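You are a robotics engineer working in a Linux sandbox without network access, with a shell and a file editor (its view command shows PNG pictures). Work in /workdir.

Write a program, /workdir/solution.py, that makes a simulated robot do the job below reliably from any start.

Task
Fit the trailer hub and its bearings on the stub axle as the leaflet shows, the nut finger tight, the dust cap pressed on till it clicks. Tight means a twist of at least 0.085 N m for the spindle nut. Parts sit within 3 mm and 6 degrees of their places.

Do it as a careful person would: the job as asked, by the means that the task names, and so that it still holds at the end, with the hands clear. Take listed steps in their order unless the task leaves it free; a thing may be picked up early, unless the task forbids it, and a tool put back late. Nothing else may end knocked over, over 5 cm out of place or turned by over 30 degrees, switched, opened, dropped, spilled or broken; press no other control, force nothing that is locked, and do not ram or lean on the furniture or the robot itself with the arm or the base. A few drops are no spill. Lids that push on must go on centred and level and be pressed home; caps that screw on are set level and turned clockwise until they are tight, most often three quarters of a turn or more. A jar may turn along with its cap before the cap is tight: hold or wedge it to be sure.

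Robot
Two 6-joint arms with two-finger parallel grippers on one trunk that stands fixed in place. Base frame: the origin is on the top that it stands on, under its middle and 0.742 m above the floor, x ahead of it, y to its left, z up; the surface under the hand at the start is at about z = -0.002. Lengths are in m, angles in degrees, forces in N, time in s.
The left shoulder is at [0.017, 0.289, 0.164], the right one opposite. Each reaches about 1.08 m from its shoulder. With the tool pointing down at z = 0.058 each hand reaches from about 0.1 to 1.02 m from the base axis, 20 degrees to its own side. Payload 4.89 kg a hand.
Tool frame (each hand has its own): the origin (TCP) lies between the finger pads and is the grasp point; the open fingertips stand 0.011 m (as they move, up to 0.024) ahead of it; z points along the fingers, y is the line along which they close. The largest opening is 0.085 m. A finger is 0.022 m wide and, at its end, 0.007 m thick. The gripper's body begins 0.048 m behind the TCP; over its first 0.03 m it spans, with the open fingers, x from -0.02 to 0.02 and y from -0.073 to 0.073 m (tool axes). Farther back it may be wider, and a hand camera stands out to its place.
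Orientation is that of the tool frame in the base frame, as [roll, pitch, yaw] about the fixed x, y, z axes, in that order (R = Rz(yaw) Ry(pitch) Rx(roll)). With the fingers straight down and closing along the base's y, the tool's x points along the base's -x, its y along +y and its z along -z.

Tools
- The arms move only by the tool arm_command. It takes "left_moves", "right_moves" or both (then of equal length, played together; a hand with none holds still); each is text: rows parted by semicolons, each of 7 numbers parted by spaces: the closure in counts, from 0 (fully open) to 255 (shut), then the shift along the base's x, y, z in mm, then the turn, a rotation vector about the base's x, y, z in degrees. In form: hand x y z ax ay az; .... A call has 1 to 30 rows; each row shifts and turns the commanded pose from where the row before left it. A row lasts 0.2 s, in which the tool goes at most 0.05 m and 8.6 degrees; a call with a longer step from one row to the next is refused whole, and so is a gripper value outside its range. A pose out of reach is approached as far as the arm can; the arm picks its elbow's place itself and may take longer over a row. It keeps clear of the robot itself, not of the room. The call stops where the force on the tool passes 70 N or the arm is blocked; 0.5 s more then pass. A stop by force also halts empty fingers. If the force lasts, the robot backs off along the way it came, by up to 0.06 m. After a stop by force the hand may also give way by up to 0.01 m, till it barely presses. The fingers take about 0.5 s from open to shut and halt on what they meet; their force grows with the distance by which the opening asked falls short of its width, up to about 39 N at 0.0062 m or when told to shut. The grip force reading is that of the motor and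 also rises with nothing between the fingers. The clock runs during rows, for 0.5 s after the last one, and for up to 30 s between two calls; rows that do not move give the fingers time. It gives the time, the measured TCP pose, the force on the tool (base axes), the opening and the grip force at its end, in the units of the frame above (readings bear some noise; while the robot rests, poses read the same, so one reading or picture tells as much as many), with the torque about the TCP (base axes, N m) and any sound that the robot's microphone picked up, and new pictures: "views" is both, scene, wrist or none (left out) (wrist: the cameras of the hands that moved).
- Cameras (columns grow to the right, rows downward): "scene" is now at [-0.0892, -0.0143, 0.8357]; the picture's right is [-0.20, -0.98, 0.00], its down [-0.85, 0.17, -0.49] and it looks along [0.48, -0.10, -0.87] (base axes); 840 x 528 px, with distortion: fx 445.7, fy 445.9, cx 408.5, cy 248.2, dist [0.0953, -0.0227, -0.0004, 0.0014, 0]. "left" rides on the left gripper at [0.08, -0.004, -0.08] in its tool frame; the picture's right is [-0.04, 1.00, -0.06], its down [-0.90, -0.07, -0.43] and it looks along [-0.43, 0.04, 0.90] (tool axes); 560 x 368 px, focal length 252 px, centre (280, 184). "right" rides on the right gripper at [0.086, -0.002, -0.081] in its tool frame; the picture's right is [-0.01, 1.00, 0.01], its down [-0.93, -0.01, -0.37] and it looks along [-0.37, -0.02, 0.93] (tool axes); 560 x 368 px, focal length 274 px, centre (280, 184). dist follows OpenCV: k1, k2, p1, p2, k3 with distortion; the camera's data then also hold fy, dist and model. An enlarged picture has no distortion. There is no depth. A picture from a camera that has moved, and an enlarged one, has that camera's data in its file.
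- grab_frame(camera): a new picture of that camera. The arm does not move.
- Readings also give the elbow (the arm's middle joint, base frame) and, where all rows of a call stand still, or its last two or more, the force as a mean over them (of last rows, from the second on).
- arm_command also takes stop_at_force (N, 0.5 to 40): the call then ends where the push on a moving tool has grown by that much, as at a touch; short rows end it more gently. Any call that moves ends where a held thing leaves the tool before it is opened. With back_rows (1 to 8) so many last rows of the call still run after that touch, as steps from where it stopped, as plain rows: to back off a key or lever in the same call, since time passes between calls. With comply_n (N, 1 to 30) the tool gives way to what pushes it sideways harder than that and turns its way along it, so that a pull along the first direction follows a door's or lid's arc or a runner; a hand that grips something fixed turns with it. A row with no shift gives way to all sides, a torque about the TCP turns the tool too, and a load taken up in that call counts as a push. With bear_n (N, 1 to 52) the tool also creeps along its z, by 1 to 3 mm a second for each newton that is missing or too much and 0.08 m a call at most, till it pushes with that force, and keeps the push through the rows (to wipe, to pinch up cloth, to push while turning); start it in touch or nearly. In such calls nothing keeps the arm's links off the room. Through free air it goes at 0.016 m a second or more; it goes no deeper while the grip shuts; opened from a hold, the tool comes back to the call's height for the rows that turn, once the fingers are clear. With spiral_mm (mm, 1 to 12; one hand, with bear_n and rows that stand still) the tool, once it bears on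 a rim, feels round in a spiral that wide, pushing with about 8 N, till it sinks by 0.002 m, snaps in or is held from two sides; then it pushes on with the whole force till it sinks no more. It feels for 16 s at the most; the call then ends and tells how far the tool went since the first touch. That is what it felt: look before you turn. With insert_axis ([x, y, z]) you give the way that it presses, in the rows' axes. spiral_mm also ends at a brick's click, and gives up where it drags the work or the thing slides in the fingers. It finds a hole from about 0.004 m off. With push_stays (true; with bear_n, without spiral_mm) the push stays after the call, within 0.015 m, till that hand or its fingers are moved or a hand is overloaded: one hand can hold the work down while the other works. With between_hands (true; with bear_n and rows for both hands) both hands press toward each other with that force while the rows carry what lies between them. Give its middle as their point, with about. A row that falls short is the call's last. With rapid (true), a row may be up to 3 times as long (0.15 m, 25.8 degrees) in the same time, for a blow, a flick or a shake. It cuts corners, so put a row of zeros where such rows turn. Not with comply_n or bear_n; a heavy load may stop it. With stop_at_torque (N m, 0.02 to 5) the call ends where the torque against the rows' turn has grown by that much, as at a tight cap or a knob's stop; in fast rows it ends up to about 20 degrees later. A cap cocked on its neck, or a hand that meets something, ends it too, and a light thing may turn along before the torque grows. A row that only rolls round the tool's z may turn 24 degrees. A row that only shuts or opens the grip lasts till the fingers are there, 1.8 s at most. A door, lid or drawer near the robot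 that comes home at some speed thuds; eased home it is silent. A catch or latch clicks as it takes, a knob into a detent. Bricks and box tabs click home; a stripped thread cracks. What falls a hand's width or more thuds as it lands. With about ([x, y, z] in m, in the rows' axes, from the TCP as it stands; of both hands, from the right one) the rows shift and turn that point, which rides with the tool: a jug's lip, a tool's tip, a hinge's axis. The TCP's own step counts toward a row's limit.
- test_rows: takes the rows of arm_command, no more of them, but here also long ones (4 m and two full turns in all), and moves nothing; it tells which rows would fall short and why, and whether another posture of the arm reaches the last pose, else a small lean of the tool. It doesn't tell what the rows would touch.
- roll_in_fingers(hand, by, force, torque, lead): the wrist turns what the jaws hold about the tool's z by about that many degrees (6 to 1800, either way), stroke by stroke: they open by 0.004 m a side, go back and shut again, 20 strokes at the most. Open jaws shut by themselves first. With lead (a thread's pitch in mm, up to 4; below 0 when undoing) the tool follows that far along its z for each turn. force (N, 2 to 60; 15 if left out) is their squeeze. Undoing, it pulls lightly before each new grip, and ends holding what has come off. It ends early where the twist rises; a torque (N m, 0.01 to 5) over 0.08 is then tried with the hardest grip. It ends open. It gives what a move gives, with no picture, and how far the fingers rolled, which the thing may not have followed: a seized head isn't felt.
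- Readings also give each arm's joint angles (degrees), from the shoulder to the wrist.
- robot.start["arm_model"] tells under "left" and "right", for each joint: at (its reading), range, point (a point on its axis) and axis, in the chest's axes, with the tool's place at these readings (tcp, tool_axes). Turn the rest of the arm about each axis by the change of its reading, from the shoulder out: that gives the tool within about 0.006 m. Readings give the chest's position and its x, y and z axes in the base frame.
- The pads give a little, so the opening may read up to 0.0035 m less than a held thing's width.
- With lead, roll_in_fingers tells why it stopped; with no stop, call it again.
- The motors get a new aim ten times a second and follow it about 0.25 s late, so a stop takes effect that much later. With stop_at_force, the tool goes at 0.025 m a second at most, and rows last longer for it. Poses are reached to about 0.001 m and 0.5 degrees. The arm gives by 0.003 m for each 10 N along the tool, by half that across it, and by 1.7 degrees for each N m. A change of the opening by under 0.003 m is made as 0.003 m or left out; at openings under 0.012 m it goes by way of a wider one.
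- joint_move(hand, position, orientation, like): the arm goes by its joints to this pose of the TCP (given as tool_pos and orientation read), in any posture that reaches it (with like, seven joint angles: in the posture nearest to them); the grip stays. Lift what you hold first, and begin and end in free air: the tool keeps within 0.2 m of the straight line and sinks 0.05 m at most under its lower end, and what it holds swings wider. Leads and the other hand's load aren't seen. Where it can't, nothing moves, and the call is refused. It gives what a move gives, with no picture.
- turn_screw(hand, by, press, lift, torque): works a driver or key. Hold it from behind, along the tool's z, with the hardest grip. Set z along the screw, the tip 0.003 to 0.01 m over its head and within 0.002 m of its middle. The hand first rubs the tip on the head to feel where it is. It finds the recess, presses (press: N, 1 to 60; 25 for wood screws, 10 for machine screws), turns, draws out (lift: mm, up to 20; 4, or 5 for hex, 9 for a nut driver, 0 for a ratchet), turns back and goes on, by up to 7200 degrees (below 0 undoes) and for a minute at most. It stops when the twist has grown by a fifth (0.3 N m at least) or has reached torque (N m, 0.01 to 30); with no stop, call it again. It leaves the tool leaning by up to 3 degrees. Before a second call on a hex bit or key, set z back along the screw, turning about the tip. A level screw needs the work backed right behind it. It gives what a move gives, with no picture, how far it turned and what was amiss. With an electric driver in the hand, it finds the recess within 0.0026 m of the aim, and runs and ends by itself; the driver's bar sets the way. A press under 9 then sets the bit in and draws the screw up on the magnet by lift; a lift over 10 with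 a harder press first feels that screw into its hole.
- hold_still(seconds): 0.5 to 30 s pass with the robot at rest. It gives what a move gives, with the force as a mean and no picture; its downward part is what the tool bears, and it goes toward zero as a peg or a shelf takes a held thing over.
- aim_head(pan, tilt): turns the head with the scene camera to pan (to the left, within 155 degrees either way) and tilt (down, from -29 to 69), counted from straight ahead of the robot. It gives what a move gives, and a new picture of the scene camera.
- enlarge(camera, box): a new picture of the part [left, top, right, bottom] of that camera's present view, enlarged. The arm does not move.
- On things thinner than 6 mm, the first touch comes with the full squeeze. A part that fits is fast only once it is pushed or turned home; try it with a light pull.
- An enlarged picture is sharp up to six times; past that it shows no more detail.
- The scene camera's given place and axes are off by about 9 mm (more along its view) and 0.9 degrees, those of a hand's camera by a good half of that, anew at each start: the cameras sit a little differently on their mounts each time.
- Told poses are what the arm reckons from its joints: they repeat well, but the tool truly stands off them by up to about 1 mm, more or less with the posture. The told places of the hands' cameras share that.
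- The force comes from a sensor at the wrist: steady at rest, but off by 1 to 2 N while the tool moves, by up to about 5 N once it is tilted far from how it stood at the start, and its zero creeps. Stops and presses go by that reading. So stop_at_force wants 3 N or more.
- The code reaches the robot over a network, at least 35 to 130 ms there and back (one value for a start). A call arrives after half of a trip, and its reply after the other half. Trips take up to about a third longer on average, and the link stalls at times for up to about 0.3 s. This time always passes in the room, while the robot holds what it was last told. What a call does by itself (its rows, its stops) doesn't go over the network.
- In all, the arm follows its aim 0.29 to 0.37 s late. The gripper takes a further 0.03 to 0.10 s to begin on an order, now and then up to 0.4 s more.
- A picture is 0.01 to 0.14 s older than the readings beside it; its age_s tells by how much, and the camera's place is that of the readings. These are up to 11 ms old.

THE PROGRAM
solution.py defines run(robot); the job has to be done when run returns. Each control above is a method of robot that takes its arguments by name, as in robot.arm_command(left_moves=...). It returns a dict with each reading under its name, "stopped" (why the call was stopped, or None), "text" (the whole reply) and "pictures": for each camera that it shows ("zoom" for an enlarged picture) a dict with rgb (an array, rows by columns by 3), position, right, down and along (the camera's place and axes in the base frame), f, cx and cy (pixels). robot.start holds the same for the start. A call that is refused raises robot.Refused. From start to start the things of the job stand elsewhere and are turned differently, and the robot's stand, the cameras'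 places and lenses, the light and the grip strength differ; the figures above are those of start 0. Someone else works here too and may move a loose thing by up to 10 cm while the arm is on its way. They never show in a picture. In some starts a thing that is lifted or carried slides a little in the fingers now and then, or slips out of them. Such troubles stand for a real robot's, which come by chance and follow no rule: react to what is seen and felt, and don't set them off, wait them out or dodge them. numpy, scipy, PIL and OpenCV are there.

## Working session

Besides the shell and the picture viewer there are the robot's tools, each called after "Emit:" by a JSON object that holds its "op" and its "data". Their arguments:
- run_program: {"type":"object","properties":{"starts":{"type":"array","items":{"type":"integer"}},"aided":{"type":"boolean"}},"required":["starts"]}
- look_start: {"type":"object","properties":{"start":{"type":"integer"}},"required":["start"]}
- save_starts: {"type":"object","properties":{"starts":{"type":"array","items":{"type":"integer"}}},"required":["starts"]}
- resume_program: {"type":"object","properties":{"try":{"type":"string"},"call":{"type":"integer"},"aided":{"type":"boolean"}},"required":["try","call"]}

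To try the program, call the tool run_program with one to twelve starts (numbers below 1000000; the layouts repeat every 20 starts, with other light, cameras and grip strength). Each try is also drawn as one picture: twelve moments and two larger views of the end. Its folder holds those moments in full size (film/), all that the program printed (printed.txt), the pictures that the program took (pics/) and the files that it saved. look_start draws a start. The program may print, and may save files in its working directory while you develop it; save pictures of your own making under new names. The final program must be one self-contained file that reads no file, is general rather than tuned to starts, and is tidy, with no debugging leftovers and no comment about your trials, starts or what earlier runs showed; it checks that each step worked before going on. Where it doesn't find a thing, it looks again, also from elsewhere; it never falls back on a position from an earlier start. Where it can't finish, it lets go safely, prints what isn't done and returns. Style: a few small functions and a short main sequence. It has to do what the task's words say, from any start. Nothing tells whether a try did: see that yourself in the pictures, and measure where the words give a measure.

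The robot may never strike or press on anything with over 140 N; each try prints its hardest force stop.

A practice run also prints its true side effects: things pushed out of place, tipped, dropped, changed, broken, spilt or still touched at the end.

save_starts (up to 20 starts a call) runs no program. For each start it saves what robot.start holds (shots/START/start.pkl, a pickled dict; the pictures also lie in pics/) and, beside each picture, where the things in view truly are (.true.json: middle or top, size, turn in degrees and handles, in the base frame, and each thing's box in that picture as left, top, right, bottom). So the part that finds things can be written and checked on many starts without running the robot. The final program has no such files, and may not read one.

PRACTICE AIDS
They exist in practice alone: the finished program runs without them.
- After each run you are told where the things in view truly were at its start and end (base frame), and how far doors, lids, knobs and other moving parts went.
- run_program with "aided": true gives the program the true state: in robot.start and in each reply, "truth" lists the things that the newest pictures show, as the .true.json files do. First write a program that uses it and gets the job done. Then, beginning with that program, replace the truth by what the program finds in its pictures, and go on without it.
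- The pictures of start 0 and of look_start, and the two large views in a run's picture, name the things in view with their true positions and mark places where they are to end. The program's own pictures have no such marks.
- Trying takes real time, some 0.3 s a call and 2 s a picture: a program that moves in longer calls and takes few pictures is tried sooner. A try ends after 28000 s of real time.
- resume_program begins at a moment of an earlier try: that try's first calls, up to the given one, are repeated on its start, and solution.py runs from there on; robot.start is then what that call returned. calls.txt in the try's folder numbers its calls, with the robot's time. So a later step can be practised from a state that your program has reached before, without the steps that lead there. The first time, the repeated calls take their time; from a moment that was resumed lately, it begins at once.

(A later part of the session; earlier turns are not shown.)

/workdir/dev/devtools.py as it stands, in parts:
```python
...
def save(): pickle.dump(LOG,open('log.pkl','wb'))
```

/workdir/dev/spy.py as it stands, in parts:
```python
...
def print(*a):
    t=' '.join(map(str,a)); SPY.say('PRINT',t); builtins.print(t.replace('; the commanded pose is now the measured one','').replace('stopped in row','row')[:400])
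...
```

```bash
cd /workdir; sed -n 931,1360p solution.py
```

```text
    yaws = {"nut": range(30, 360, 60), "hub": range(0, 360, 90)}.get(shape.name, range(0, 360, 15))
    return [pose @ downward(UP * (step.tips + fingertip(step.grip)), yaw) for yaw in yaws]


def slanting_grips(shape, pose):
    """Grips across a part that lies any way up, from all other directions that are near the vertical."""
    width = step_of(shape).grip
    fingers, floor = finger_points(width) + finger_points(width + FINGER_GAP), shape.lowest(pose) + 1.5 * MM
    tools = [pitched(pose @ downward(UP * shape.height / 2, yaw), pitch) @ Pose(UP * (15 * MM - fingertip(width)))
             for yaw in range(0, 360, 15) for pitch in range(20, 350, 10)]
    return [backed(tool, min(tool.place(fingers)[:, 2].min() - floor, 0) / tool.axis[2])
            for tool in tools if (tool @ OVER).tilt < 33 and shape.name != "hub"]


def putting_down(shape, held):
    """The hand's pitch that leaves its load upright, else on its side, else upside down; and the cost of that."""
    slant = np.degrees(np.arctan2(held.axis[0], -held.axis[2]))
    on_side = 90 - np.degrees(np.arctan(np.median(shape.flanks[:, 2])))
    lies = ((0, 0, 60, 35), (12, on_side, 75, 20), (12, -on_side, 75, 5), (24, 180, 60, 180))
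    for cost, tilt, most_pitch, slack in lies:
        wanted = wrap(slant - tilt)
        pitch = np.clip(wanted, -30, most_pitch)
        if abs(wanted - pitch) <= slack:
            return pitch, cost + abs(wanted - pitch) / 10


def grip_choices(shape, pose):
    """(cost, tool pose) pairs. After a slanting grip the part has to be put down and taken again.

    A taper slips from fingertips that stop far short of its widest ring, so that costs as well.
    """
    choices = [(0, tool) for tool in grips(shape, pose) if pose.tilt < 45]
    widest = UP * shape.points[norm(shape.points[:, :2]).argmax()]
    for tool in slanting_grips(shape, pose):
        held = tool.inverse() @ pose
        short = max(held.place(widest)[2] - fingertip(step_of(shape).grip), 0)
        choices.append((17 + putting_down(shape, held)[1] + short / MM + 10 * abs(tool.R[2, 1]), tool))
    return choices


def by_room(choices, relief, width):
    """Sorts (cost, arm, tool pose) choices, adding a cost for how closely the height map crowds the hand."""
    margins = [cv2.dilate(relief, cv2.getStructuringElement(cv2.MORPH_ELLIPSE, (k, k))) for k in (1, 3, 5, 9, 13)]
    margins, hand = np.dstack(margins), hand_points(width)

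    def total(choice):
        cost, arm, tool = choice
        points = np.vstack([backed(tool, distance).place(hand) for distance in (0, HOVER / 2, HOVER)])
        crowding = np.clip((height_at(margins, points) - points[:, 2:]).max(0) / MM - 1, 0, 5) @ [8, 2, 1, 1, 1]
        return cost + crowding + abs(wrap((tool @ OVER).yaw - arm.heading(tool.p))) / 60

    return [choice[1:] for choice in sorted(choices, key=total)]


# ---------------------------------------------------------------- work on the axle

def carrying_pose(arm, shape, height):
    """The tool pose that holds the part upright over the axle with its underside at height."""
    yaw = (over_axle(arm, height) @ arm.held).yaw
    if shape.name == "hub":
        yaw += wrap(arm.axle.yaw - yaw, 90)
    return upright(arm.axle.place(UP * height), yaw) @ arm.held.inverse()


def check_hold(arm, shape):
    """Sees how the part sits in the fingers now, since it may have slid."""
    middle = shape.middle(arm.held)
    view = arm.look(arm.pose.place(middle), shape.radius + 0.012)
    guesses = [arm.pose @ shape.posed(middle + UP * sunk * MM, turn([0, swung, 0]) @ arm.held.R)
               for sunk in (0, 5, 10) for swung in (0, -8, 8, -16, 16)]
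    score, pose = best_fit(shape, guesses, view, 0.008)
    if score > FAINT:
        arm.held = arm.pose.inverse() @ pose


def wriggle(tool, pivot, twist):
    """Rows that twist the tool to and fro about a point of its own frame, and rock it once round."""
    turns = [(1.5 * cos, 1.5 * sin, twist * sin) for cos, sin, _ in circle(1, count=12)]
    return [tool @ Pose(pivot, turn(angles)) @ Pose(-pivot) for angles in turns] + [tool] * 3


def slide_on(arm, shape):
    """Lowers the part over the axle, twisting it to and fro where it catches. Returns whether it is well on."""
    step = step_of(shape)
    arm.move(carrying_pose(arm, shape, AXLE_HEIGHT * shape.scale + 5 * MM))
    for _ in range(3):
        depth = (arm.aim @ arm.held).p[2] - arm.axle.p[2] - step.seat
        arm.feel(arm.aim.shifted(-UP * (depth + 2 * MM)), force=5)
        if (arm.pose @ arm.held).p[2] - arm.axle.p[2] < step.entered:
            return True
        arm.follow(wriggle(Pose(arm.pose.p - UP * 2.5 * MM, arm.aim.R), arm.held.p, 14))
    return False


def thread_on(arm, shape, relief):
    """Carries the held part to the axle, slides it on and lets go."""
    for _ in range(3):
        above = carrying_pose(arm, shape, AXLE_HEIGHT * shape.scale + 0.018)
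        arm.travel(above, relief, arm.held.place(shape.points[::5]))
        check_hold(arm, shape)
        if slide_on(arm, shape):
            return let_go(arm)
    raise Trouble("it does not slide onto the axle")


def let_go(arm):
    """Opens the fingers and lifts the hand clear, feeling its way at first."""
    arm.held = None
    if arm.closure == 255:
        arm.jaws(arm.width + FINGER_GAP)
    back = backed(arm.aim, 0.03)
    if arm.aim.p[2] < CLEAR_HEIGHT and arm.can_follow([back, back.shifted(UP * 0.02)]):
        arm.feel(back, force=8, step=5 * MM)
        if arm.feel(arm.aim.shifted(UP * 0.02), force=8, step=5 * MM):
            raise Trouble("the hand is caught")
    lifted = arm.aim.at_height(max(arm.aim.p[2], CLEAR_HEIGHT))
    way = [lifted] if arm.can_follow([lifted]) else []
    arm.move(*way, downward(lifted.p, (lifted @ OVER).yaw), step=0.015)


def touch_top(arm, shape):
    """Lowers the fingertips onto the part on the axle. Returns how far it stands above its seat."""
    step = step_of(shape)
    start = AXLE_HEIGHT * shape.scale + shape.height + 3 * MM
    return touch_down(arm, step.span, start, step.top - 5 * MM, step=2.5 * MM) - step.top


def press_home(arm, shape, most_force):
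    """Presses on the part with the fingertips, harder and harder, until it is felt to stay at its height."""
    step, clicks = step_of(shape), shape.name == "cap"
    proud, felt_home = touch_top(arm, shape), 0
    while felt_home < 3 and arm.force[2] < most_force and proud > -3 * MM:
        deeper = arm.aim.shifted(arm.force * [0.05 * MM, 0.05 * MM, 0] - UP * 2.5 * MM)
        stuck = arm.force[2] > 15 and not felt_home
        arm.follow(wriggle(deeper, UP * fingertip(step.span), 0 if clicks else 8) if stuck else [deeper] * 3)
        proud = fingertip_height(arm) - step.top
        felt_home += arm.clicked if clicks else proud < 0.8 * MM
    arm.move(arm.aim.at_height(0.21), step=0.015)
    if abs(proud) > 1.5 * MM:
        raise Trouble(f"it is {proud / MM:.1f} mm off its seat")


def resists_twist(arm):
    """Grips the nut and turns the hand a little. Returns whether the nut holds against more than finger torque."""
    slack, width, tight = arm.torque[2], arm.width, False
    arm.jaws(0)
    for _ in range(8):
        arm.follow([arm.aim @ Pose(R=turn(UP * 1.5))] * 3)
        tight = arm.torque[2] - slack > 2 * NUT_TORQUE
        if tight:
            break
    arm.jaws(width)
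    return tight


def run_nut_down(arm, shape):
    """Turns the nut clockwise between the fingers until it is tight."""
    step = step_of(shape)
    for _ in range(6):
        proud = touch_top(arm, shape)
        if proud < -3 * MM:
            raise Trouble("it is not on the axle")
        arm.move(arm.aim.shifted(UP * 5 * MM))
        arm.jaws(step.grip + 0.015)
        arm.move(over_axle(arm, step.top + proud - 9 * MM + fingertip(step.grip)), step=0.005)
        reply = arm.note(arm.robot.roll_in_fingers(hand=arm.side, by=1080, force=15, torque=NUT_TORQUE, lead=NUT_PITCH))
        arm.aim, arm.closure = arm.pose, round(255 * (1 - arm.width / OPENING))
        tight = reply["stopped"] and resists_twist(arm)
        arm.move(arm.aim.shifted(UP * 0.035))
        if tight:
            return
    raise Trouble("it does not come tight")


def seen_on_seat(arm, shape):
    """The pose of the part as the hand's camera sees it on its seat; None if it is not seen there."""
    seat = arm.axle.shifted(UP * step_of(shape).seat)
    arm.move(over_axle(arm, 0.19))
    arm.jaws(OPENING)
    view = arm.look(shape.middle(seat), shape.radius + 0.016)
    guesses = [Pose(seat.p + UP * proud * MM, R) for proud in (0, 4, 8, 12, 16) for R in attitudes(shape.name, [0])]
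    score, pose = best_fit(shape, guesses, view, 2 * MM)
    return pose if score > SEEN and norm((pose.p - seat.p)[:2]) < 3 * MM and pose.tilt < 6 else None


def line_up_hub(arm, shape):
    """Turns the seated hub until its studs are seen over the corners of the plate."""
    for _ in range(3):
        pose = seen_on_seat(arm, shape)
        if not pose:
            break
        askew = wrap(arm.axle.yaw - pose.yaw, 90)
        if abs(askew) < 2:
            return
        grip = min(grips(shape, pose), key=lambda tool: norm(turn_of(tool.R @ arm.aim.R.T)))
        arm.jaws(step_of(shape).grip + FINGER_GAP)
        arm.move(backed(grip, 0.08))
        arm.feel(grip, step=3 * MM)
        arm.jaws(0)
        arm.follow(arm.path(arm.aim, arm.aim @ Pose(R=turn(-UP * askew))))
        let_go(arm)
    print("The hub's studs were not seen to line up with the plate")


def make_fast(arm, shape):
    """Brings a part that has been slid on all the way home, and checks that it is."""
    if shape.name == "nut":
        run_nut_down(arm, shape)
    press_home(arm, shape, 56 if shape.name in PUSH_FITS else 20)
    if shape.name == "large bearing" and not seen_on_seat(arm, shape):
        raise Trouble("it is not seen on its seat")
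    if shape.name == "small bearing":
        line_up_hub(arm, Shape("hub", shape.scale))
    if shape.name == "cap" and not arm.clicked:
        raise Trouble("it did not click")


def is_on_axle(arm, shape, relief):
    """Whether a part that the hand had over the axle has stayed on it."""
    arm.travel(over_axle(arm, TRAVEL_HEIGHT), relief, lowest=TRAVEL_HEIGHT)
    if shape.name == "large bearing":
        return bool(seen_on_seat(arm, shape))
    proud = touch_top(arm, shape)
    arm.move(arm.aim.at_height(0.21), step=0.015)
    return proud > -1.2 * MM


# ---------------------------------------------------------------- the job

HEAD_AIMS = [(5, 64), (-25, 55), (30, 55)]
ATTEMPTS = 10


class Fitter:
    """The robot at the bench."""

    def __init__(self, robot):
        self.robot = robot
        self.arms = [Arm(robot, side, robot.start) for side in ("left", "right")]
        self.arm = self.arms[1]
        self.head = self.bench = None
        self.earlier_views, self.failed_grips = [], []

    def park(self, but=None):
        for arm in self.arms:
            if arm is not but:
                arm.park()

    def calibrate(self, axle):
        """Corrects all three cameras against the axle and maps the bench."""
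        for arm in self.arms:
            scale = calibrate(arm, axle)
            arm.park()
            axle = arm.axle
        view = self.head.look(axle.p + UP * 0.05, 0.13)
        self.head.fix = adjust([view], [axle_marks(view, axle)], axle, scale)[0]
        self.bench = Bench(self.head.look(), axle, scale)

    def marks_missed(self, plate):
        return np.isnan(axle_marks(self.head.look(plate.p + UP * 0.05, 0.13), plate)).sum()

    def find_axle(self):
        for pan, tilt in HEAD_AIMS:
            self.park()
            self.robot.aim_head(pan=pan, tilt=tilt)
            self.head = Camera(self.robot, "scene")
            for plate in sorted(blue_plates(self.head.look()), key=self.marks_missed)[:1]:
                try:
                    return self.calibrate(plate)
                except Trouble as trouble:
                    print(f"Looking again: {trouble}")
        raise Trouble("the stub axle was not found")

    def head_views(self):
        self.park()
        return [self.head.look(np.array([x, y, 0]), 0.17) for x in (0.05, 0.3, 0.56) for y in (-0.28, 0.07, 0.42)]

    def outlooks(self):
        """Sets of enlarged pictures that cover the bench: from the head, then from each raised hand."""
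        views = self.head_views()
        for view, earlier in zip(views, self.earlier_views):
            view.earlier = earlier
        self.earlier_views = self.earlier_views or views
        yield views
        for yaw in (0, 120):
            for arm in self.arms:
                spot = arm.base + [0.33, 0.3 * arm.inward, 0]
                below = upright(spot, arm.heading(spot) + yaw * arm.inward)
                arm.jaws(OPENING)
                arm.move(below.at_height(0.45) @ OVER, swing=True)
                views = [arm.look(below.place([x, y, 0]), 0.13) for x in (-0.08, 0.1, 0.32) for y in (-0.3, 0, 0.3)]
                arm.park()
                yield views

    def search(self, name):
        """Surveys the bench for this part and those that follow it, from place to place until it is sure."""
        names, scores = list(STEPS)[list(STEPS).index(name):], dict.fromkeys(STEPS, 0)
        for views in self.outlooks():
            for other, (score, pose) in self.bench.survey(names, views).items():
                if score > scores[other]:
                    scores[other], self.bench.poses[other] = score, pose
            if scores[name] > SURE:
                return
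            self.bench.missing.add(name)
        if not scores[name]:
            raise Trouble("it was not found")

    def reluctance(self, arm, tool):
        """The cost of an awkward reach, of changing arms, and of repeating a grip that has failed."""
        repeats = sum(max(tool.R[:, 1] @ failed.R[:, 1], 0) ** 8
                      for failed in self.failed_grips if norm(tool.p - failed.p) < 0.04)
        return 20 * max(abs(norm(tool.p - arm.base) - 0.55) - 0.2, 0) + 2 * (arm is not self.arm) + 8 * repeats

    def choose_grip(self, shape, arms):
        """The arm and the grip within its reach that leave the hand most room."""
        pose = self.bench.poses[shape.name]
        choices = [(cost + self.reluctance(arm, tool), arm, tool)
                   for cost, tool in grip_choices(shape, pose) for arm in arms]
        for arm, grip in by_room(choices, self.bench.relief(without=[shape.name]), step_of(shape).grip + FINGER_GAP):
            self.park(but=arm)
            if arm.can_follow([backed(grip).at_height(TRAVEL_HEIGHT), backed(grip), grip]):
                return arm, grip
        raise Trouble("it is out of reach")

    def inspect(self, shape):
        """Brings the better placed hand over the part and takes a close look at it."""
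        bench, middle = self.bench, shape.middle(self.bench.poses[shape.name])
        self.arm, grip = self.choose_grip(shape, self.arms)
        self.arm.jaws(step_of(shape).grip + FINGER_GAP)
        self.arm.travel(downward(middle + UP * 0.078, (grip @ OVER).yaw), bench.relief(), lowest=TRAVEL_HEIGHT)
        view = self.arm.look(middle, shape.radius + 0.016)
        pose = bench.confirm(shape, view)
        if not pose:
            self.failed_grips.append(grip)
            raise Trouble("it is not where it was seen")
        bench.poses[shape.name] = pose

    def pick(self, shape):
        """Finds the part and grips it."""
        if shape.name not in self.bench.poses:
            self.search(shape.name)
        self.bench.letdowns.append(self.bench.poses[shape.name].p)
        self.inspect(shape)
        arm, grip = self.choose_grip(shape, [self.arm])
        self.failed_grips += [grip, grip @ Pose(R=turn(UP * 180))]
        arm.travel(backed(grip), self.bench.relief())
        touched = arm.feel(backed(grip, -10 * MM if shape.name == "washer" else 0), step=2.1 * MM)
        if (grip.p - arm.pose.p) @ grip.axis > np.clip(0.35 * shape.height, 3 * MM, 8 * MM):
            raise Trouble("the fingers met something beside it")
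        if touched:
            arm.follow([backed(arm.aim, MM)] * 2)
        arm.jaws(0)
        if abs(arm.width - step_of(shape).grip) > 5 * MM:
            raise Trouble("the fingers did not close on it")
        arm.held = arm.pose.inverse() @ self.bench.poses.pop(shape.name)
        self.bench.letdowns, self.failed_grips = [], []

    def set_down(self, shape):
        """Puts the held part on a free spot, rolling it toward upright if it is not."""
        arm, bench, relief = self.arm, self.bench, self.bench.relief()
        pitch, choices = putting_down(shape, arm.held)[0], []
        arm.move(backed(arm.aim), step=0.015)
        for spot in bench.free_spots(shape.radius + 0.04):
            for yaw in (0, -40, 40):
                tool = pitched(downward(spot, arm.heading(spot) + yaw), pitch)
                tool = tool.shifted(UP * (bench.z + 0.02 - shape.lowest(tool @ arm.held)))
                choices.append((5 * norm(spot - bench.axle.p), arm, tool))
        for _, tool in by_room(choices, relief, arm.width + FINGER_GAP)[:60]:
            if arm.can_follow([tool.at_height(0.2), tool.shifted(-UP * 0.02)]):
                arm.travel(tool, relief, arm.held.place(shape.points[::5]))
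                arm.feel(tool.shifted(-UP * 0.03))
                bench.poses[shape.name] = arm.pose @ arm.held
                return let_go(arm)
        raise Trouble("there is no free spot to put it on")

    def fetch(self, shape):
        """Gets the part into a hand, the right way up."""
        for _ in range(6):
            self.pick(shape)
            if (self.arm.held @ OVER).tilt < 10:
                return
            self.set_down(shape)
        raise Trouble("it does not stay upright")

    def free_hand(self, shape):
        """After a mishap: puts down what the hand still holds and lifts it clear."""
        self.bench.poses.pop(shape.name, None)
        if self.arm.held and self.arm.width > step_of(shape).grip - 5 * MM:
            self.set_down(shape)
        else:
            let_go(self.arm)

    def fit(self, name):
        """Gets one part home, going on from wherever a mishap leaves it."""
        shape = self.bench.shapes[name]
        for arm in self.arms:
            arm.clicked = False
        got_there = False
        for attempt in range(ATTEMPTS):
            try:
                if attempt:
                    got_there |= norm((self.arm.pose.p - self.arm.axle.p)[:2]) < 0.03
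                    self.free_hand(shape)
                if not (got_there and is_on_axle(self.arm, shape, self.bench.relief())):
                    self.fetch(shape)
                    thread_on(self.arm, shape, self.bench.relief())
                make_fast(self.arm, shape)
                self.bench.poses[name] = self.bench.axle.shifted(UP * step_of(shape).seat)
                return
            except (Trouble, self.robot.Refused) as trouble:
                print(f"The {name}: {trouble}")
        self.free_hand(shape)
        raise Trouble(f"the {name} could not be fitted")


def run(robot):
    fitter, to_do = Fitter(robot), list(STEPS)
    try:
        fitter.find_axle()
        for name in STEPS:
            fitter.fit(name)
            to_do.remove(name)
            if name == "hub":
                fitter.earlier_views = fitter.head_views()
        fitter.park()
    except (Trouble, robot.Refused) as trouble:
        print(f"Stopped, because {trouble}. Not fitted: {', '.join(to_do)}.")
```

Emit:
{"op": "run_program", "data": {"starts": [210,211,212,213,214,215,216,217,218,219]}}

```text
start 210: the program ran to its end; ended at 1016 s after 406 calls; force stops 0; side effects: none; picture: runs/036_start210/film.png
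truly, at the start (base frame, m): large taper bearing middle [0.238, -0.227, 0.0], turned 130.0 degrees; trailer hub middle [0.195, 0.291, 0.019], turned -72.0 degrees; small taper bearing middle [0.249, -0.073, 0.008], turned -136.0 degrees; thrust washer middle [0.278, 0.016, 0.013], turned -92.0 degrees; nut retainer middle [0.454, -0.019, 0.0], turned -73.0 degrees; spindle nut middle [0.515, -0.128, -0.001], turned -147.0 degrees; dust cap middle [0.254, 0.1, 0.015], turned 150.0 degrees; leaflet middle [0.64, 0.152, 0.126], turned -82.0 degrees
truly, at the end (base frame, m): trailer hub middle [0.324, 0.195, 0.064], turned -92.0 degrees; small taper bearing middle [0.325, 0.195, 0.088], turned -137.0 degrees; thrust washer middle [0.324, 0.194, 0.097], turned -61.0 degrees; nut retainer middle [0.324, 0.195, 0.111], turned -47.0 degrees; spindle nut middle [0.324, 0.195, 0.106], turned 41.0 degrees; dust cap middle [0.324, 0.195, 0.105], turned 136.0 degrees
The hub: it is not where it was seen

start 211: the program ran to its end; ended at 1059 s after 433 calls; force stops 0; side effects: none; picture: runs/036_start211/film.png
truly, at the start (base frame, m): large taper bearing middle [0.347, -0.185, 0.009], turned -121.0 degrees; trailer hub middle [0.213, 0.207, 0.022], turned 148.0 degrees; small taper bearing middle [0.46, -0.129, 0.001], turned 53.0 degrees; thrust washer middle [0.266, -0.207, 0.013], turned -92.0 degrees; nut retainer middle [0.195, -0.137, 0.001], turned 150.0 degrees; spindle nut middle [0.343, -0.274, 0.007], turned -166.0 degrees; dust cap middle [0.42, 0.13, 0.017], turned -99.0 degrees; leaflet middle [0.622, -0.022, 0.118], turned -89.0 degrees
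truly, at the end (base frame, m): trailer hub middle [0.312, -0.029, 0.071], turned 178.0 degrees; small taper bearing middle [0.313, -0.028, 0.097], turned 79.0 degrees; thrust washer middle [0.313, -0.027, 0.108], turned -65.0 degrees; nut retainer middle [0.313, -0.028, 0.123], turned -156.0 degrees; dust cap middle [0.312, -0.029, 0.117], turned -103.0 degrees
The nut: stopped in row 7 (right hand): the held thing left the tool; the commanded pose is now the measured one

start 212: the program ran to its end; ended at 908 s after 380 calls; force stops 0; side effects: none; picture: runs/036_start212/film.png
truly, at the start (base frame, m): large taper bearing middle [0.361, -0.091, 0.007], turned 43.0 degrees; trailer hub middle [0.358, 0.224, 0.02], turned -105.0 degrees; small taper bearing middle [0.188, -0.02, -0.001], turned 134.0 degrees; thrust washer middle [0.302, -0.087, 0.011], turned -94.0 degrees; nut retainer middle [0.377, -0.203, 0.007], turned 91.0 degrees; spindle nut middle [0.201, 0.089, -0.002], turned 153.0 degrees; dust cap middle [0.476, 0.012, 0.015], turned -136.0 degrees; leaflet middle [0.702, 0.108, 0.114], turned -83.0 degrees
truly, at the end (base frame, m): trailer hub middle [0.354, 0.089, 0.068], turned -2.0 degrees; small taper bearing middle [0.355, 0.09, 0.094], turned 120.0 degrees; thrust washer middle [0.355, 0.089, 0.104], turned -77.0 degrees; nut retainer middle [0.354, 0.089, 0.119], turned 122.0 degrees; dust cap middle [0.354, 0.089, 0.113], turned -119.0 degrees

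start 213: the program ran to its end; ended at 1089 s after 441 calls; force stops 0; side effects: none; picture: runs/036_start213/film.png
truly, at the start (base frame, m): large taper bearing middle [0.413, -0.041, 0.015], turned -42.0 degrees; trailer hub middle [0.25, 0.27, 0.027], turned -9.0 degrees; small taper bearing middle [0.527, -0.205, 0.007], turned -72.0 degrees; thrust washer middle [0.394, -0.117, 0.009], turned -95.0 degrees; nut retainer middle [0.566, -0.115, 0.007], turned 9.0 degrees; spindle nut middle [0.526, 0.009, 0.006], turned 87.0 degrees; dust cap middle [0.456, 0.29, 0.022], turned -151.0 degrees; leaflet middle [0.72, 0.038, 0.141], turned -90.0 degrees
truly, at the end (base frame, m): large taper bearing middle [0.365, 0.11, 0.051], turned -74.0 degrees; trailer hub middle [0.364, 0.11, 0.073], turned -84.0 degrees; small taper bearing middle [0.365, 0.11, 0.097], turned -39.0 degrees; thrust washer middle [0.364, 0.111, 0.107], turned -64.0 degrees; nut retainer middle [0.365, 0.11, 0.121], turned 42.0 degrees; spindle nut middle [0.365, 0.11, 0.116], turned 133.0 degrees; dust cap middle [0.364, 0.11, 0.115], turned -146.0 degrees
The washer: it is not where it was seen

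start 214: the program ran to its end; ended at 1033 s after 412 calls; force stops 0; side effects: none; picture: runs/036_start214/film.png
truly, at the start (base frame, m): large taper bearing middle [0.447, -0.123, 0.015], turned 8.0 degrees; trailer hub middle [0.51, 0.014, 0.027], turned -151.0 degrees; small taper bearing middle [0.256, -0.048, 0.007], turned 155.0 degrees; thrust washer middle [0.364, -0.165, 0.009], turned -98.0 degrees; nut retainer middle [0.165, -0.051, 0.007], turned -9.0 degrees; spindle nut middle [0.178, -0.201, 0.005], turned -91.0 degrees; dust cap middle [0.486, 0.153, 0.023], turned 55.0 degrees; leaflet middle [0.715, -0.025, 0.131], turned -88.0 degrees
truly, at the end (base frame, m): large taper bearing middle [0.37, 0.044, 0.053], turned 34.0 degrees; trailer hub middle [0.371, 0.044, 0.075], turned 178.0 degrees; small taper bearing middle [0.37, 0.043, 0.101], turned 142.0 degrees; thrust washer middle [0.37, 0.044, 0.111], turned -56.0 degrees; nut retainer middle [0.371, 0.044, 0.126], turned -27.0 degrees; dust cap middle [0.371, 0.044, 0.119], turned 53.0 degrees
The hub: it is not where it was seen

start 215: the program ran to its end; ended at 967 s after 409 calls; force stops 0; side effects: none; picture: runs/036_start215/film.png
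truly, at the start (base frame, m): large taper bearing middle [0.138, 0.095, 0.006], turned 147.0 degrees; trailer hub middle [0.303, 0.389, 0.025], turned 61.0 degrees; small taper bearing middle [0.273, -0.115, 0.014], turned 83.0 degrees; thrust washer middle [0.317, -0.044, 0.008], turned -120.0 degrees; nut retainer middle [0.287, 0.02, 0.011], turned -10.0 degrees; spindle nut middle [0.109, -0.089, 0.005], turned -49.0 degrees; dust cap middle [0.249, 0.261, 0.02], turned -49.0 degrees; leaflet middle [0.595, 0.127, 0.124], turned -99.0 degrees; axle seal box middle [0.637, 0.578, 0.017], turned -32.0 degrees
truly, at the end (base frame, m): trailer hub middle [0.27, 0.144, 0.069], turned 95.0 degrees; small taper bearing middle [0.27, 0.144, 0.093], turned 102.0 degrees; thrust washer middle [0.27, 0.143, 0.103], turned -108.0 degrees; nut retainer middle [0.27, 0.144, 0.117], turned -25.0 degrees; dust cap middle [0.27, 0.144, 0.111], turned -37.0 degrees

start 216: the program ran to its end; ended at 1084 s after 442 calls; force stops 0; side effects: none; picture: runs/036_start216/film.png
truly, at the start (base frame, m): large taper bearing middle [0.355, -0.271, 0.009], turned -101.0 degrees; trailer hub middle [0.478, 0.034, 0.021], turned 9.0 degrees; small taper bearing middle [0.45, -0.202, 0.006], turned -159.0 degrees; thrust washer middle [0.344, -0.119, 0.003], turned -85.0 degrees; nut retainer middle [0.128, -0.107, 0.001], turned -133.0 degrees; spindle nut middle [0.205, -0.008, -0.001], turned 74.0 degrees; dust cap middle [0.504, 0.316, 0.016], turned -2.0 degrees; leaflet middle [0.709, 0.057, 0.131], turned -86.0 degrees; axle seal box middle [0.729, 0.503, 0.012], turned -41.0 degrees
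truly, at the end (base frame, m): trailer hub middle [0.345, 0.054, 0.067], turned -87.0 degrees; small taper bearing middle [0.345, 0.054, 0.092], turned -132.0 degrees; thrust washer middle [0.345, 0.055, 0.101], turned -55.0 degrees; nut retainer middle [0.345, 0.055, 0.116], turned -147.0 degrees; dust cap middle [0.345, 0.054, 0.11], turned -39.0 degrees
The large bearing: stopped in row 5 (right hand): the held thing left the tool; the commanded pose is now the measured one
The hub: stopped in row 5 (right hand): the held thing left the tool; the commanded pose is now the measured one

start 217: the program ran to its end; ended at 976 s after 399 calls; force stops 0; side effects: none; picture: runs/036_start217/film.png
truly, at the start (base frame, m): large taper bearing middle [0.111, 0.125, 0.008], turned 151.0 degrees; trailer hub middle [0.441, 0.499, 0.029], turned 17.0 degrees; small taper bearing middle [0.197, 0.083, 0.008], turned -108.0 degrees; thrust washer middle [0.296, 0.031, 0.02], turned -84.0 degrees; nut retainer middle [0.265, -0.144, 0.012], turned -107.0 degrees; spindle nut middle [0.382, 0.022, 0.015], turned -120.0 degrees; dust cap middle [0.194, 0.24, 0.024], turned -152.0 degrees; leaflet middle [0.612, 0.198, 0.13], turned -79.0 degrees
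truly, at the end (base frame, m): trailer hub middle [0.317, 0.215, 0.079], turned 6.0 degrees; small taper bearing middle [0.317, 0.215, 0.106], turned -81.0 degrees; thrust washer middle [0.317, 0.213, 0.116], turned -59.0 degrees; nut retainer middle [0.316, 0.214, 0.132], turned -62.0 degrees; dust cap middle [0.317, 0.215, 0.125], turned -125.0 degrees

start 218: the program ran to its end; ended at 886 s after 375 calls; force stops 0; side effects: none; picture: runs/036_start218/film.png
truly, at the start (base frame, m): large taper bearing middle [0.365, -0.187, 0.015], turned 80.0 degrees; trailer hub middle [0.29, 0.241, 0.026], turned -168.0 degrees; small taper bearing middle [0.544, -0.044, 0.007], turned -134.0 degrees; thrust washer middle [0.325, -0.081, 0.019], turned -83.0 degrees; nut retainer middle [0.215, -0.049, 0.007], turned 117.0 degrees; spindle nut middle [0.449, -0.203, 0.014], turned 104.0 degrees; dust cap middle [0.296, 0.401, 0.022], turned -100.0 degrees; leaflet middle [0.619, 0.272, 0.14], turned -81.0 degrees
truly, at the end (base frame, m): trailer hub middle [0.344, 0.102, 0.071], turned 97.0 degrees; small taper bearing middle [0.344, 0.102, 0.095], turned -121.0 degrees; thrust washer middle [0.344, 0.102, 0.104], turned -23.0 degrees; nut retainer middle [0.344, 0.102, 0.118], turned 121.0 degrees; dust cap middle [0.344, 0.102, 0.112], turned -111.0 degrees

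start 219: the program ran to its end; ended at 888 s after 379 calls; force stops 0; side effects: none; picture: runs/036_start219/film.png
truly, at the start (base frame, m): large taper bearing middle [0.354, -0.147, 0.005], turned 83.0 degrees; trailer hub middle [0.357, 0.146, 0.024], turned 72.0 degrees; small taper bearing middle [0.257, -0.068, 0.005], turned -77.0 degrees; thrust washer middle [0.394, -0.267, 0.007], turned -101.0 degrees; nut retainer middle [0.504, -0.226, 0.005], turned 112.0 degrees; spindle nut middle [0.514, -0.158, 0.003], turned 145.0 degrees; dust cap middle [0.569, -0.064, 0.019], turned 92.0 degrees; leaflet middle [0.734, 0.0, 0.13], turned -97.0 degrees
truly, at the end (base frame, m): trailer hub middle [0.374, -0.05, 0.069], turned -2.0 degrees; small taper bearing middle [0.374, -0.05, 0.093], turned -90.0 degrees; thrust washer middle [0.374, -0.049, 0.102], turned -67.0 degrees; nut retainer middle [0.373, -0.05, 0.116], turned 133.0 degrees; spindle nut middle [0.374, -0.05, 0.111], turned 108.0 degrees; dust cap middle [0.374, -0.05, 0.11], turned 96.0 degrees
```

```bash
cd /workdir; ls runs/036_start216; ls runs/036_start216/film | head -20; head -c 1500 runs/036_start216/calls.txt; echo; grep -n -i "roll_in" runs/036_start21*/calls.txt | cut -c1-260; cat runs/036_start21*/printed.txt
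```

```text
calls.txt
film
film.png
pics
printed.txt
solution.py
00_0s.png
01_36s.png
02_61s.png
03_108s.png
04_165s.png
05_232s.png
06_293s.png
07_414s.png
08_574s.png
09_798s.png
10_939s.png
11_1084s.png
1 0.1 s grab_frame
2 0.1 s grab_frame
3 1.7 s arm_command
4 8.4 s arm_command
5 11.6 s arm_command
6 13.1 s arm_command
7 19.8 s arm_command
8 21.5 s arm_command
9 22.7 s aim_head
10 22.8 s grab_frame
11 22.8 s enlarge
12 23.0 s enlarge
13 23.4 s enlarge
14 30.5 s arm_command
15 34.2 s arm_command
16 34.3 s test_rows
17 35.8 s arm_command
18 35.9 s enlarge
19 36.0 s test_rows
20 39.7 s arm_command
21 39.8 s enlarge
22 39.8 s test_rows
23 43.4 s arm_command
24 43.4 s enlarge
25 43.5 s test_rows
26 47.5 s arm_command
27 47.5 s enlarge
28 47.6 s test_rows
29 50.8 s arm_command
30 52.3 s arm_command
31 52.4 s enlarge
32 52.5 s test_rows
33 55.8 s arm_command
34 55.9 s enlarge
35 59.6 s arm_command
36 61.3 s arm_command
37 64.2 s arm_command
38 65.6 s arm_command
39 67.4 s arm_command
40 69.3 s arm_command
41 71.5 s arm_command
42 78.2 s arm_command
43 81.9 s arm_command
44 88.7 s arm_command
45 93.6 s arm_command
46 95.1 s arm_command
47 95.2 s test_rows
48 96.8 s arm_command
49 96.8 s enlarge
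50 96.9 s test_rows
51 100.6 s arm_command
52 100.7 s enlarge
53 100.8 s test_rows
54 104.3 s arm_command
55 104.4 s enlarge
56 104.5 s test_rows
57 108.4 s arm_command
58 108.5 s enlarge
59 108.5 s test_rows
60 111.7 s arm_command
61 111.7 s enlarge
62 111.8 s test_rows
63 115.2 s arm_command
64 116.7 s arm_command
65 116.8 s enlarge
66 120.6 s arm_command
67 122.1 s arm_command
68 125.2 s arm_command
69 126.6 s arm_command
70 128.3 s arm_command
71 130.2 s arm_command
72 132.4 s arm_comma
runs/036_start210/calls.txt:314:314 754.1 s roll_in_fingers
runs/036_start210/calls.txt:323:323 842.7 s roll_in_fingers
runs/036_start211/calls.txt:334:334 770.9 s roll_in_fingers
runs/036_start211/calls.txt:343:343 856.4 s roll_in_fingers
runs/036_start211/calls.txt:352:352 889.2 s roll_in_fingers
runs/036_start212/calls.txt:284:284 640.7 s roll_in_fingers
runs/036_start212/calls.txt:294:294 734.2 s roll_in_fingers
runs/036_start213/calls.txt:320:320 729.6 s roll_in_fingers
runs/036_start213/calls.txt:329:329 812.9 s roll_in_fingers
runs/036_start213/calls.txt:338:338 869.5 s roll_in_fingers
runs/036_start213/calls.txt:357:357 910.0 s roll_in_fingers
runs/036_start214/calls.txt:310:310 731.9 s roll_in_fingers
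runs/036_start214/calls.txt:319:319 815.5 s roll_in_fingers
runs/036_start214/calls.txt:328:328 861.0 s roll_in_fingers
runs/036_start215/calls.txt:296:296 668.9 s roll_in_fingers
runs/036_start215/calls.txt:305:305 751.7 s roll_in_fingers
runs/036_start215/calls.txt:324:324 792.5 s roll_in_fingers
runs/036_start216/calls.txt:348:348 797.9 s roll_in_fingers
runs/036_start216/calls.txt:358:358 888.9 s roll_in_fingers
runs/036_start217/calls.txt:301:301 696.0 s roll_in_fingers
runs/036_start217/calls.txt:310:310 773.2 s roll_in_fingers
runs/036_start218/calls.txt:284:284 642.6 s roll_in_fingers
runs/036_start218/calls.txt:293:293 718.3 s roll_in_fingers
runs/036_start219/calls.txt:289:289 645.9 s roll_in_fingers
runs/036_start219/calls.txt:298:298 723.5 s roll_in_fingers
The hub: it is not where it was seen
The nut: stopped in row 7 (right hand): the held thing left the tool; the commanded pose is now the measured one
The washer: it is not where it was seen
The hub: it is not where it was seen
The large bearing: stopped in row 5 (right hand): the held thing left the tool; the commanded pose is now the measured one
The hub: stopped in row 5 (right hand): the held thing left the tool; the commanded pose is now the measured one
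```

View /workdir/runs/036_start216/film.png

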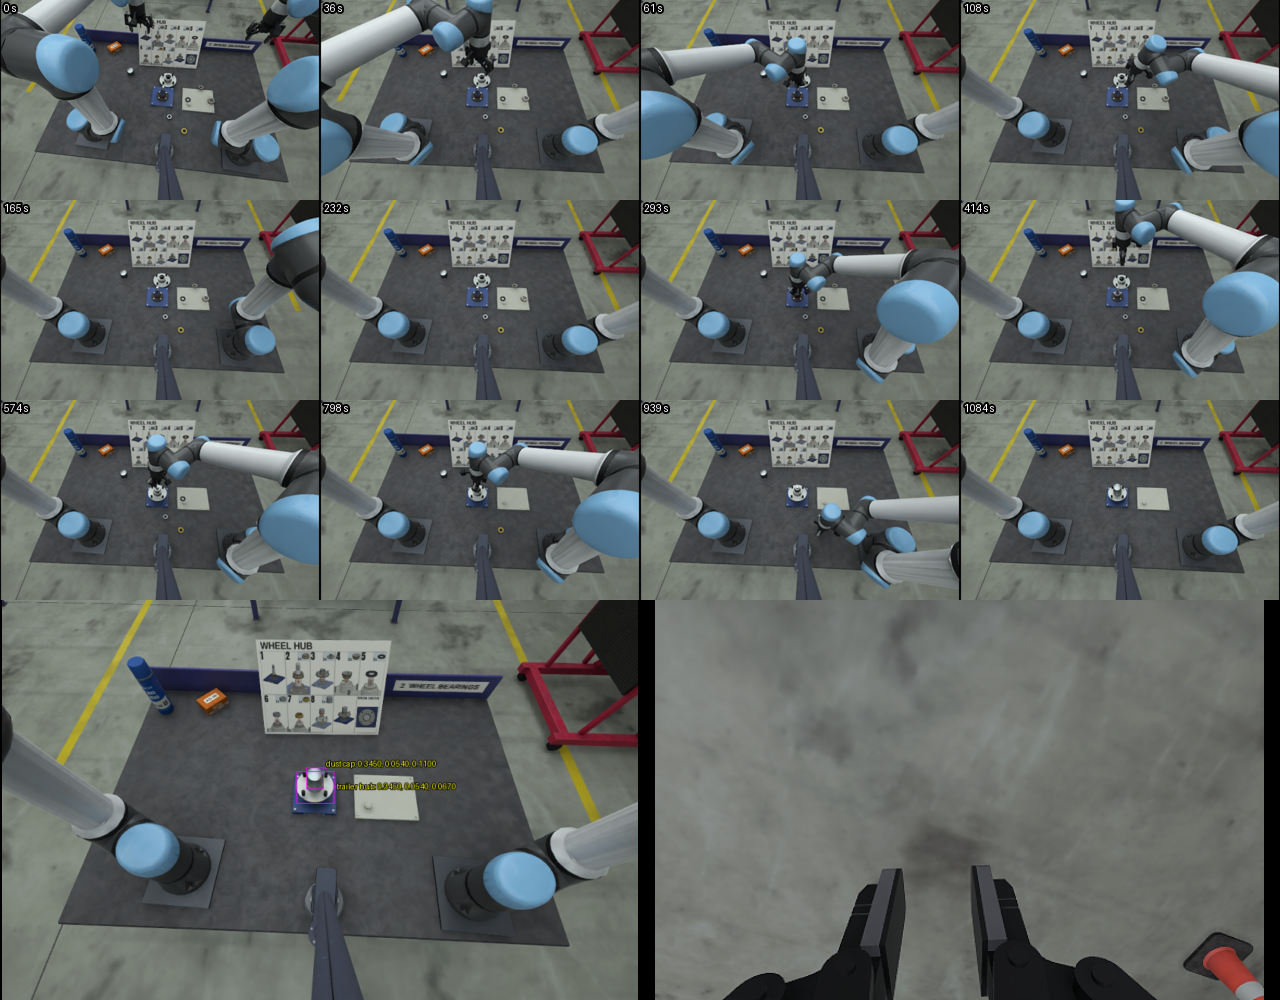

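```bash
cd /workdir; python3 - <<'E'
import glob, numpy as np
from PIL import Image, ImageDraw
tiles=[]
for s in range(210,220):
    f=sorted(glob.glob(f'runs/036_start{s}/film/*.png'))[-1]
    im=Image.open(f).convert('RGB'); w,h=im.size
    im=im.crop((int(w*.18),0,int(w*.82),int(h*.8))).resize((500,392))
    ImageDraw.Draw(im).text((4,4),str(s),fill=(255,255,0))
    tiles.append(np.array(im))
tiles+= [tiles[0]*0]*2
Image.fromarray(np.vstack([np.hstack(tiles[i:i+4]) for i in (0,4,8)])).save('/tmp/ends036.png')
# heights relative to the hub's middle, mm
d={210:(64,88,97,111,105),211:(71,97,108,123,117),212:(68,94,104,119,113),213:(73,97,107,121,115),214:(75,101,111,126,119),215:(69,93,103,117,111),216:(67,92,101,116,110),217:(79,106,116,132,125),218:(71,95,104,118,112),219:(69,93,102,116,110)}
nom=np.array([46.8+28,100,110,116.3+8,95+23])
for s,v in d.items():
    A=np.column_stack([nom,np.ones(5)]); c=np.linalg.lstsq(A,np.array(v,float),rcond=None)[0]
    print(s, 'scale %.3f'%c[0], np.round(v-A@c,1))
E
ls runs/036_start210/pics | head -50
```

```text
210 scale 0.948 [ 0.   0.1 -0.3  0.1  0.1]
211 scale 1.057 [ 0.2 -0.5 -0.  -0.2  0.5]
212 scale 1.033 [ 0.   0.  -0.3 -0.1  0.4]
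213 scale 0.972 [ 0.2 -0.3 -0.1  0.1  0.2]
214 scale 1.025 [-0.   0.2 -0.1  0.2 -0.3]
215 scale 0.972 [ 0.2 -0.3 -0.1  0.1  0.2]
216 scale 0.989 [ 0.1  0.2 -0.7  0.1  0.4]
217 scale 1.066 [ 0.1  0.2 -0.5  0.3 -0. ]
218 scale 0.948 [ 0.   0.1 -0.3  0.1  0.1]
219 scale 0.948 [ 0.   0.1 -0.3  0.1  0.1]
000_left.json
000_left.png
000_right.json
000_right.png
000_scene.json
000_scene.png
001_left.json
001_left.png
002_right.json
002_right.png
011_scene.json
011_scene.png
012_scene.json
012_scene.png
013_zoom.json
013_zoom.png
014_zoom.json
014_zoom.png
021_zoom.json
021_zoom.png
024_zoom.json
024_zoom.png
028_zoom.json
028_zoom.png
031_zoom.json
031_zoom.png
035_zoom.json
035_zoom.png
038_zoom.json
038_zoom.png
061_zoom.json
061_zoom.png
065_zoom.json
065_zoom.png
068_zoom.json
068_zoom.png
073_zoom.json
073_zoom.png
076_zoom.json
076_zoom.png
080_zoom.json
080_zoom.png
094_zoom.json
094_zoom.png
095_zoom.json
095_zoom.png
096_zoom.json
096_zoom.png
097_zoom.json
097_zoom.png
```

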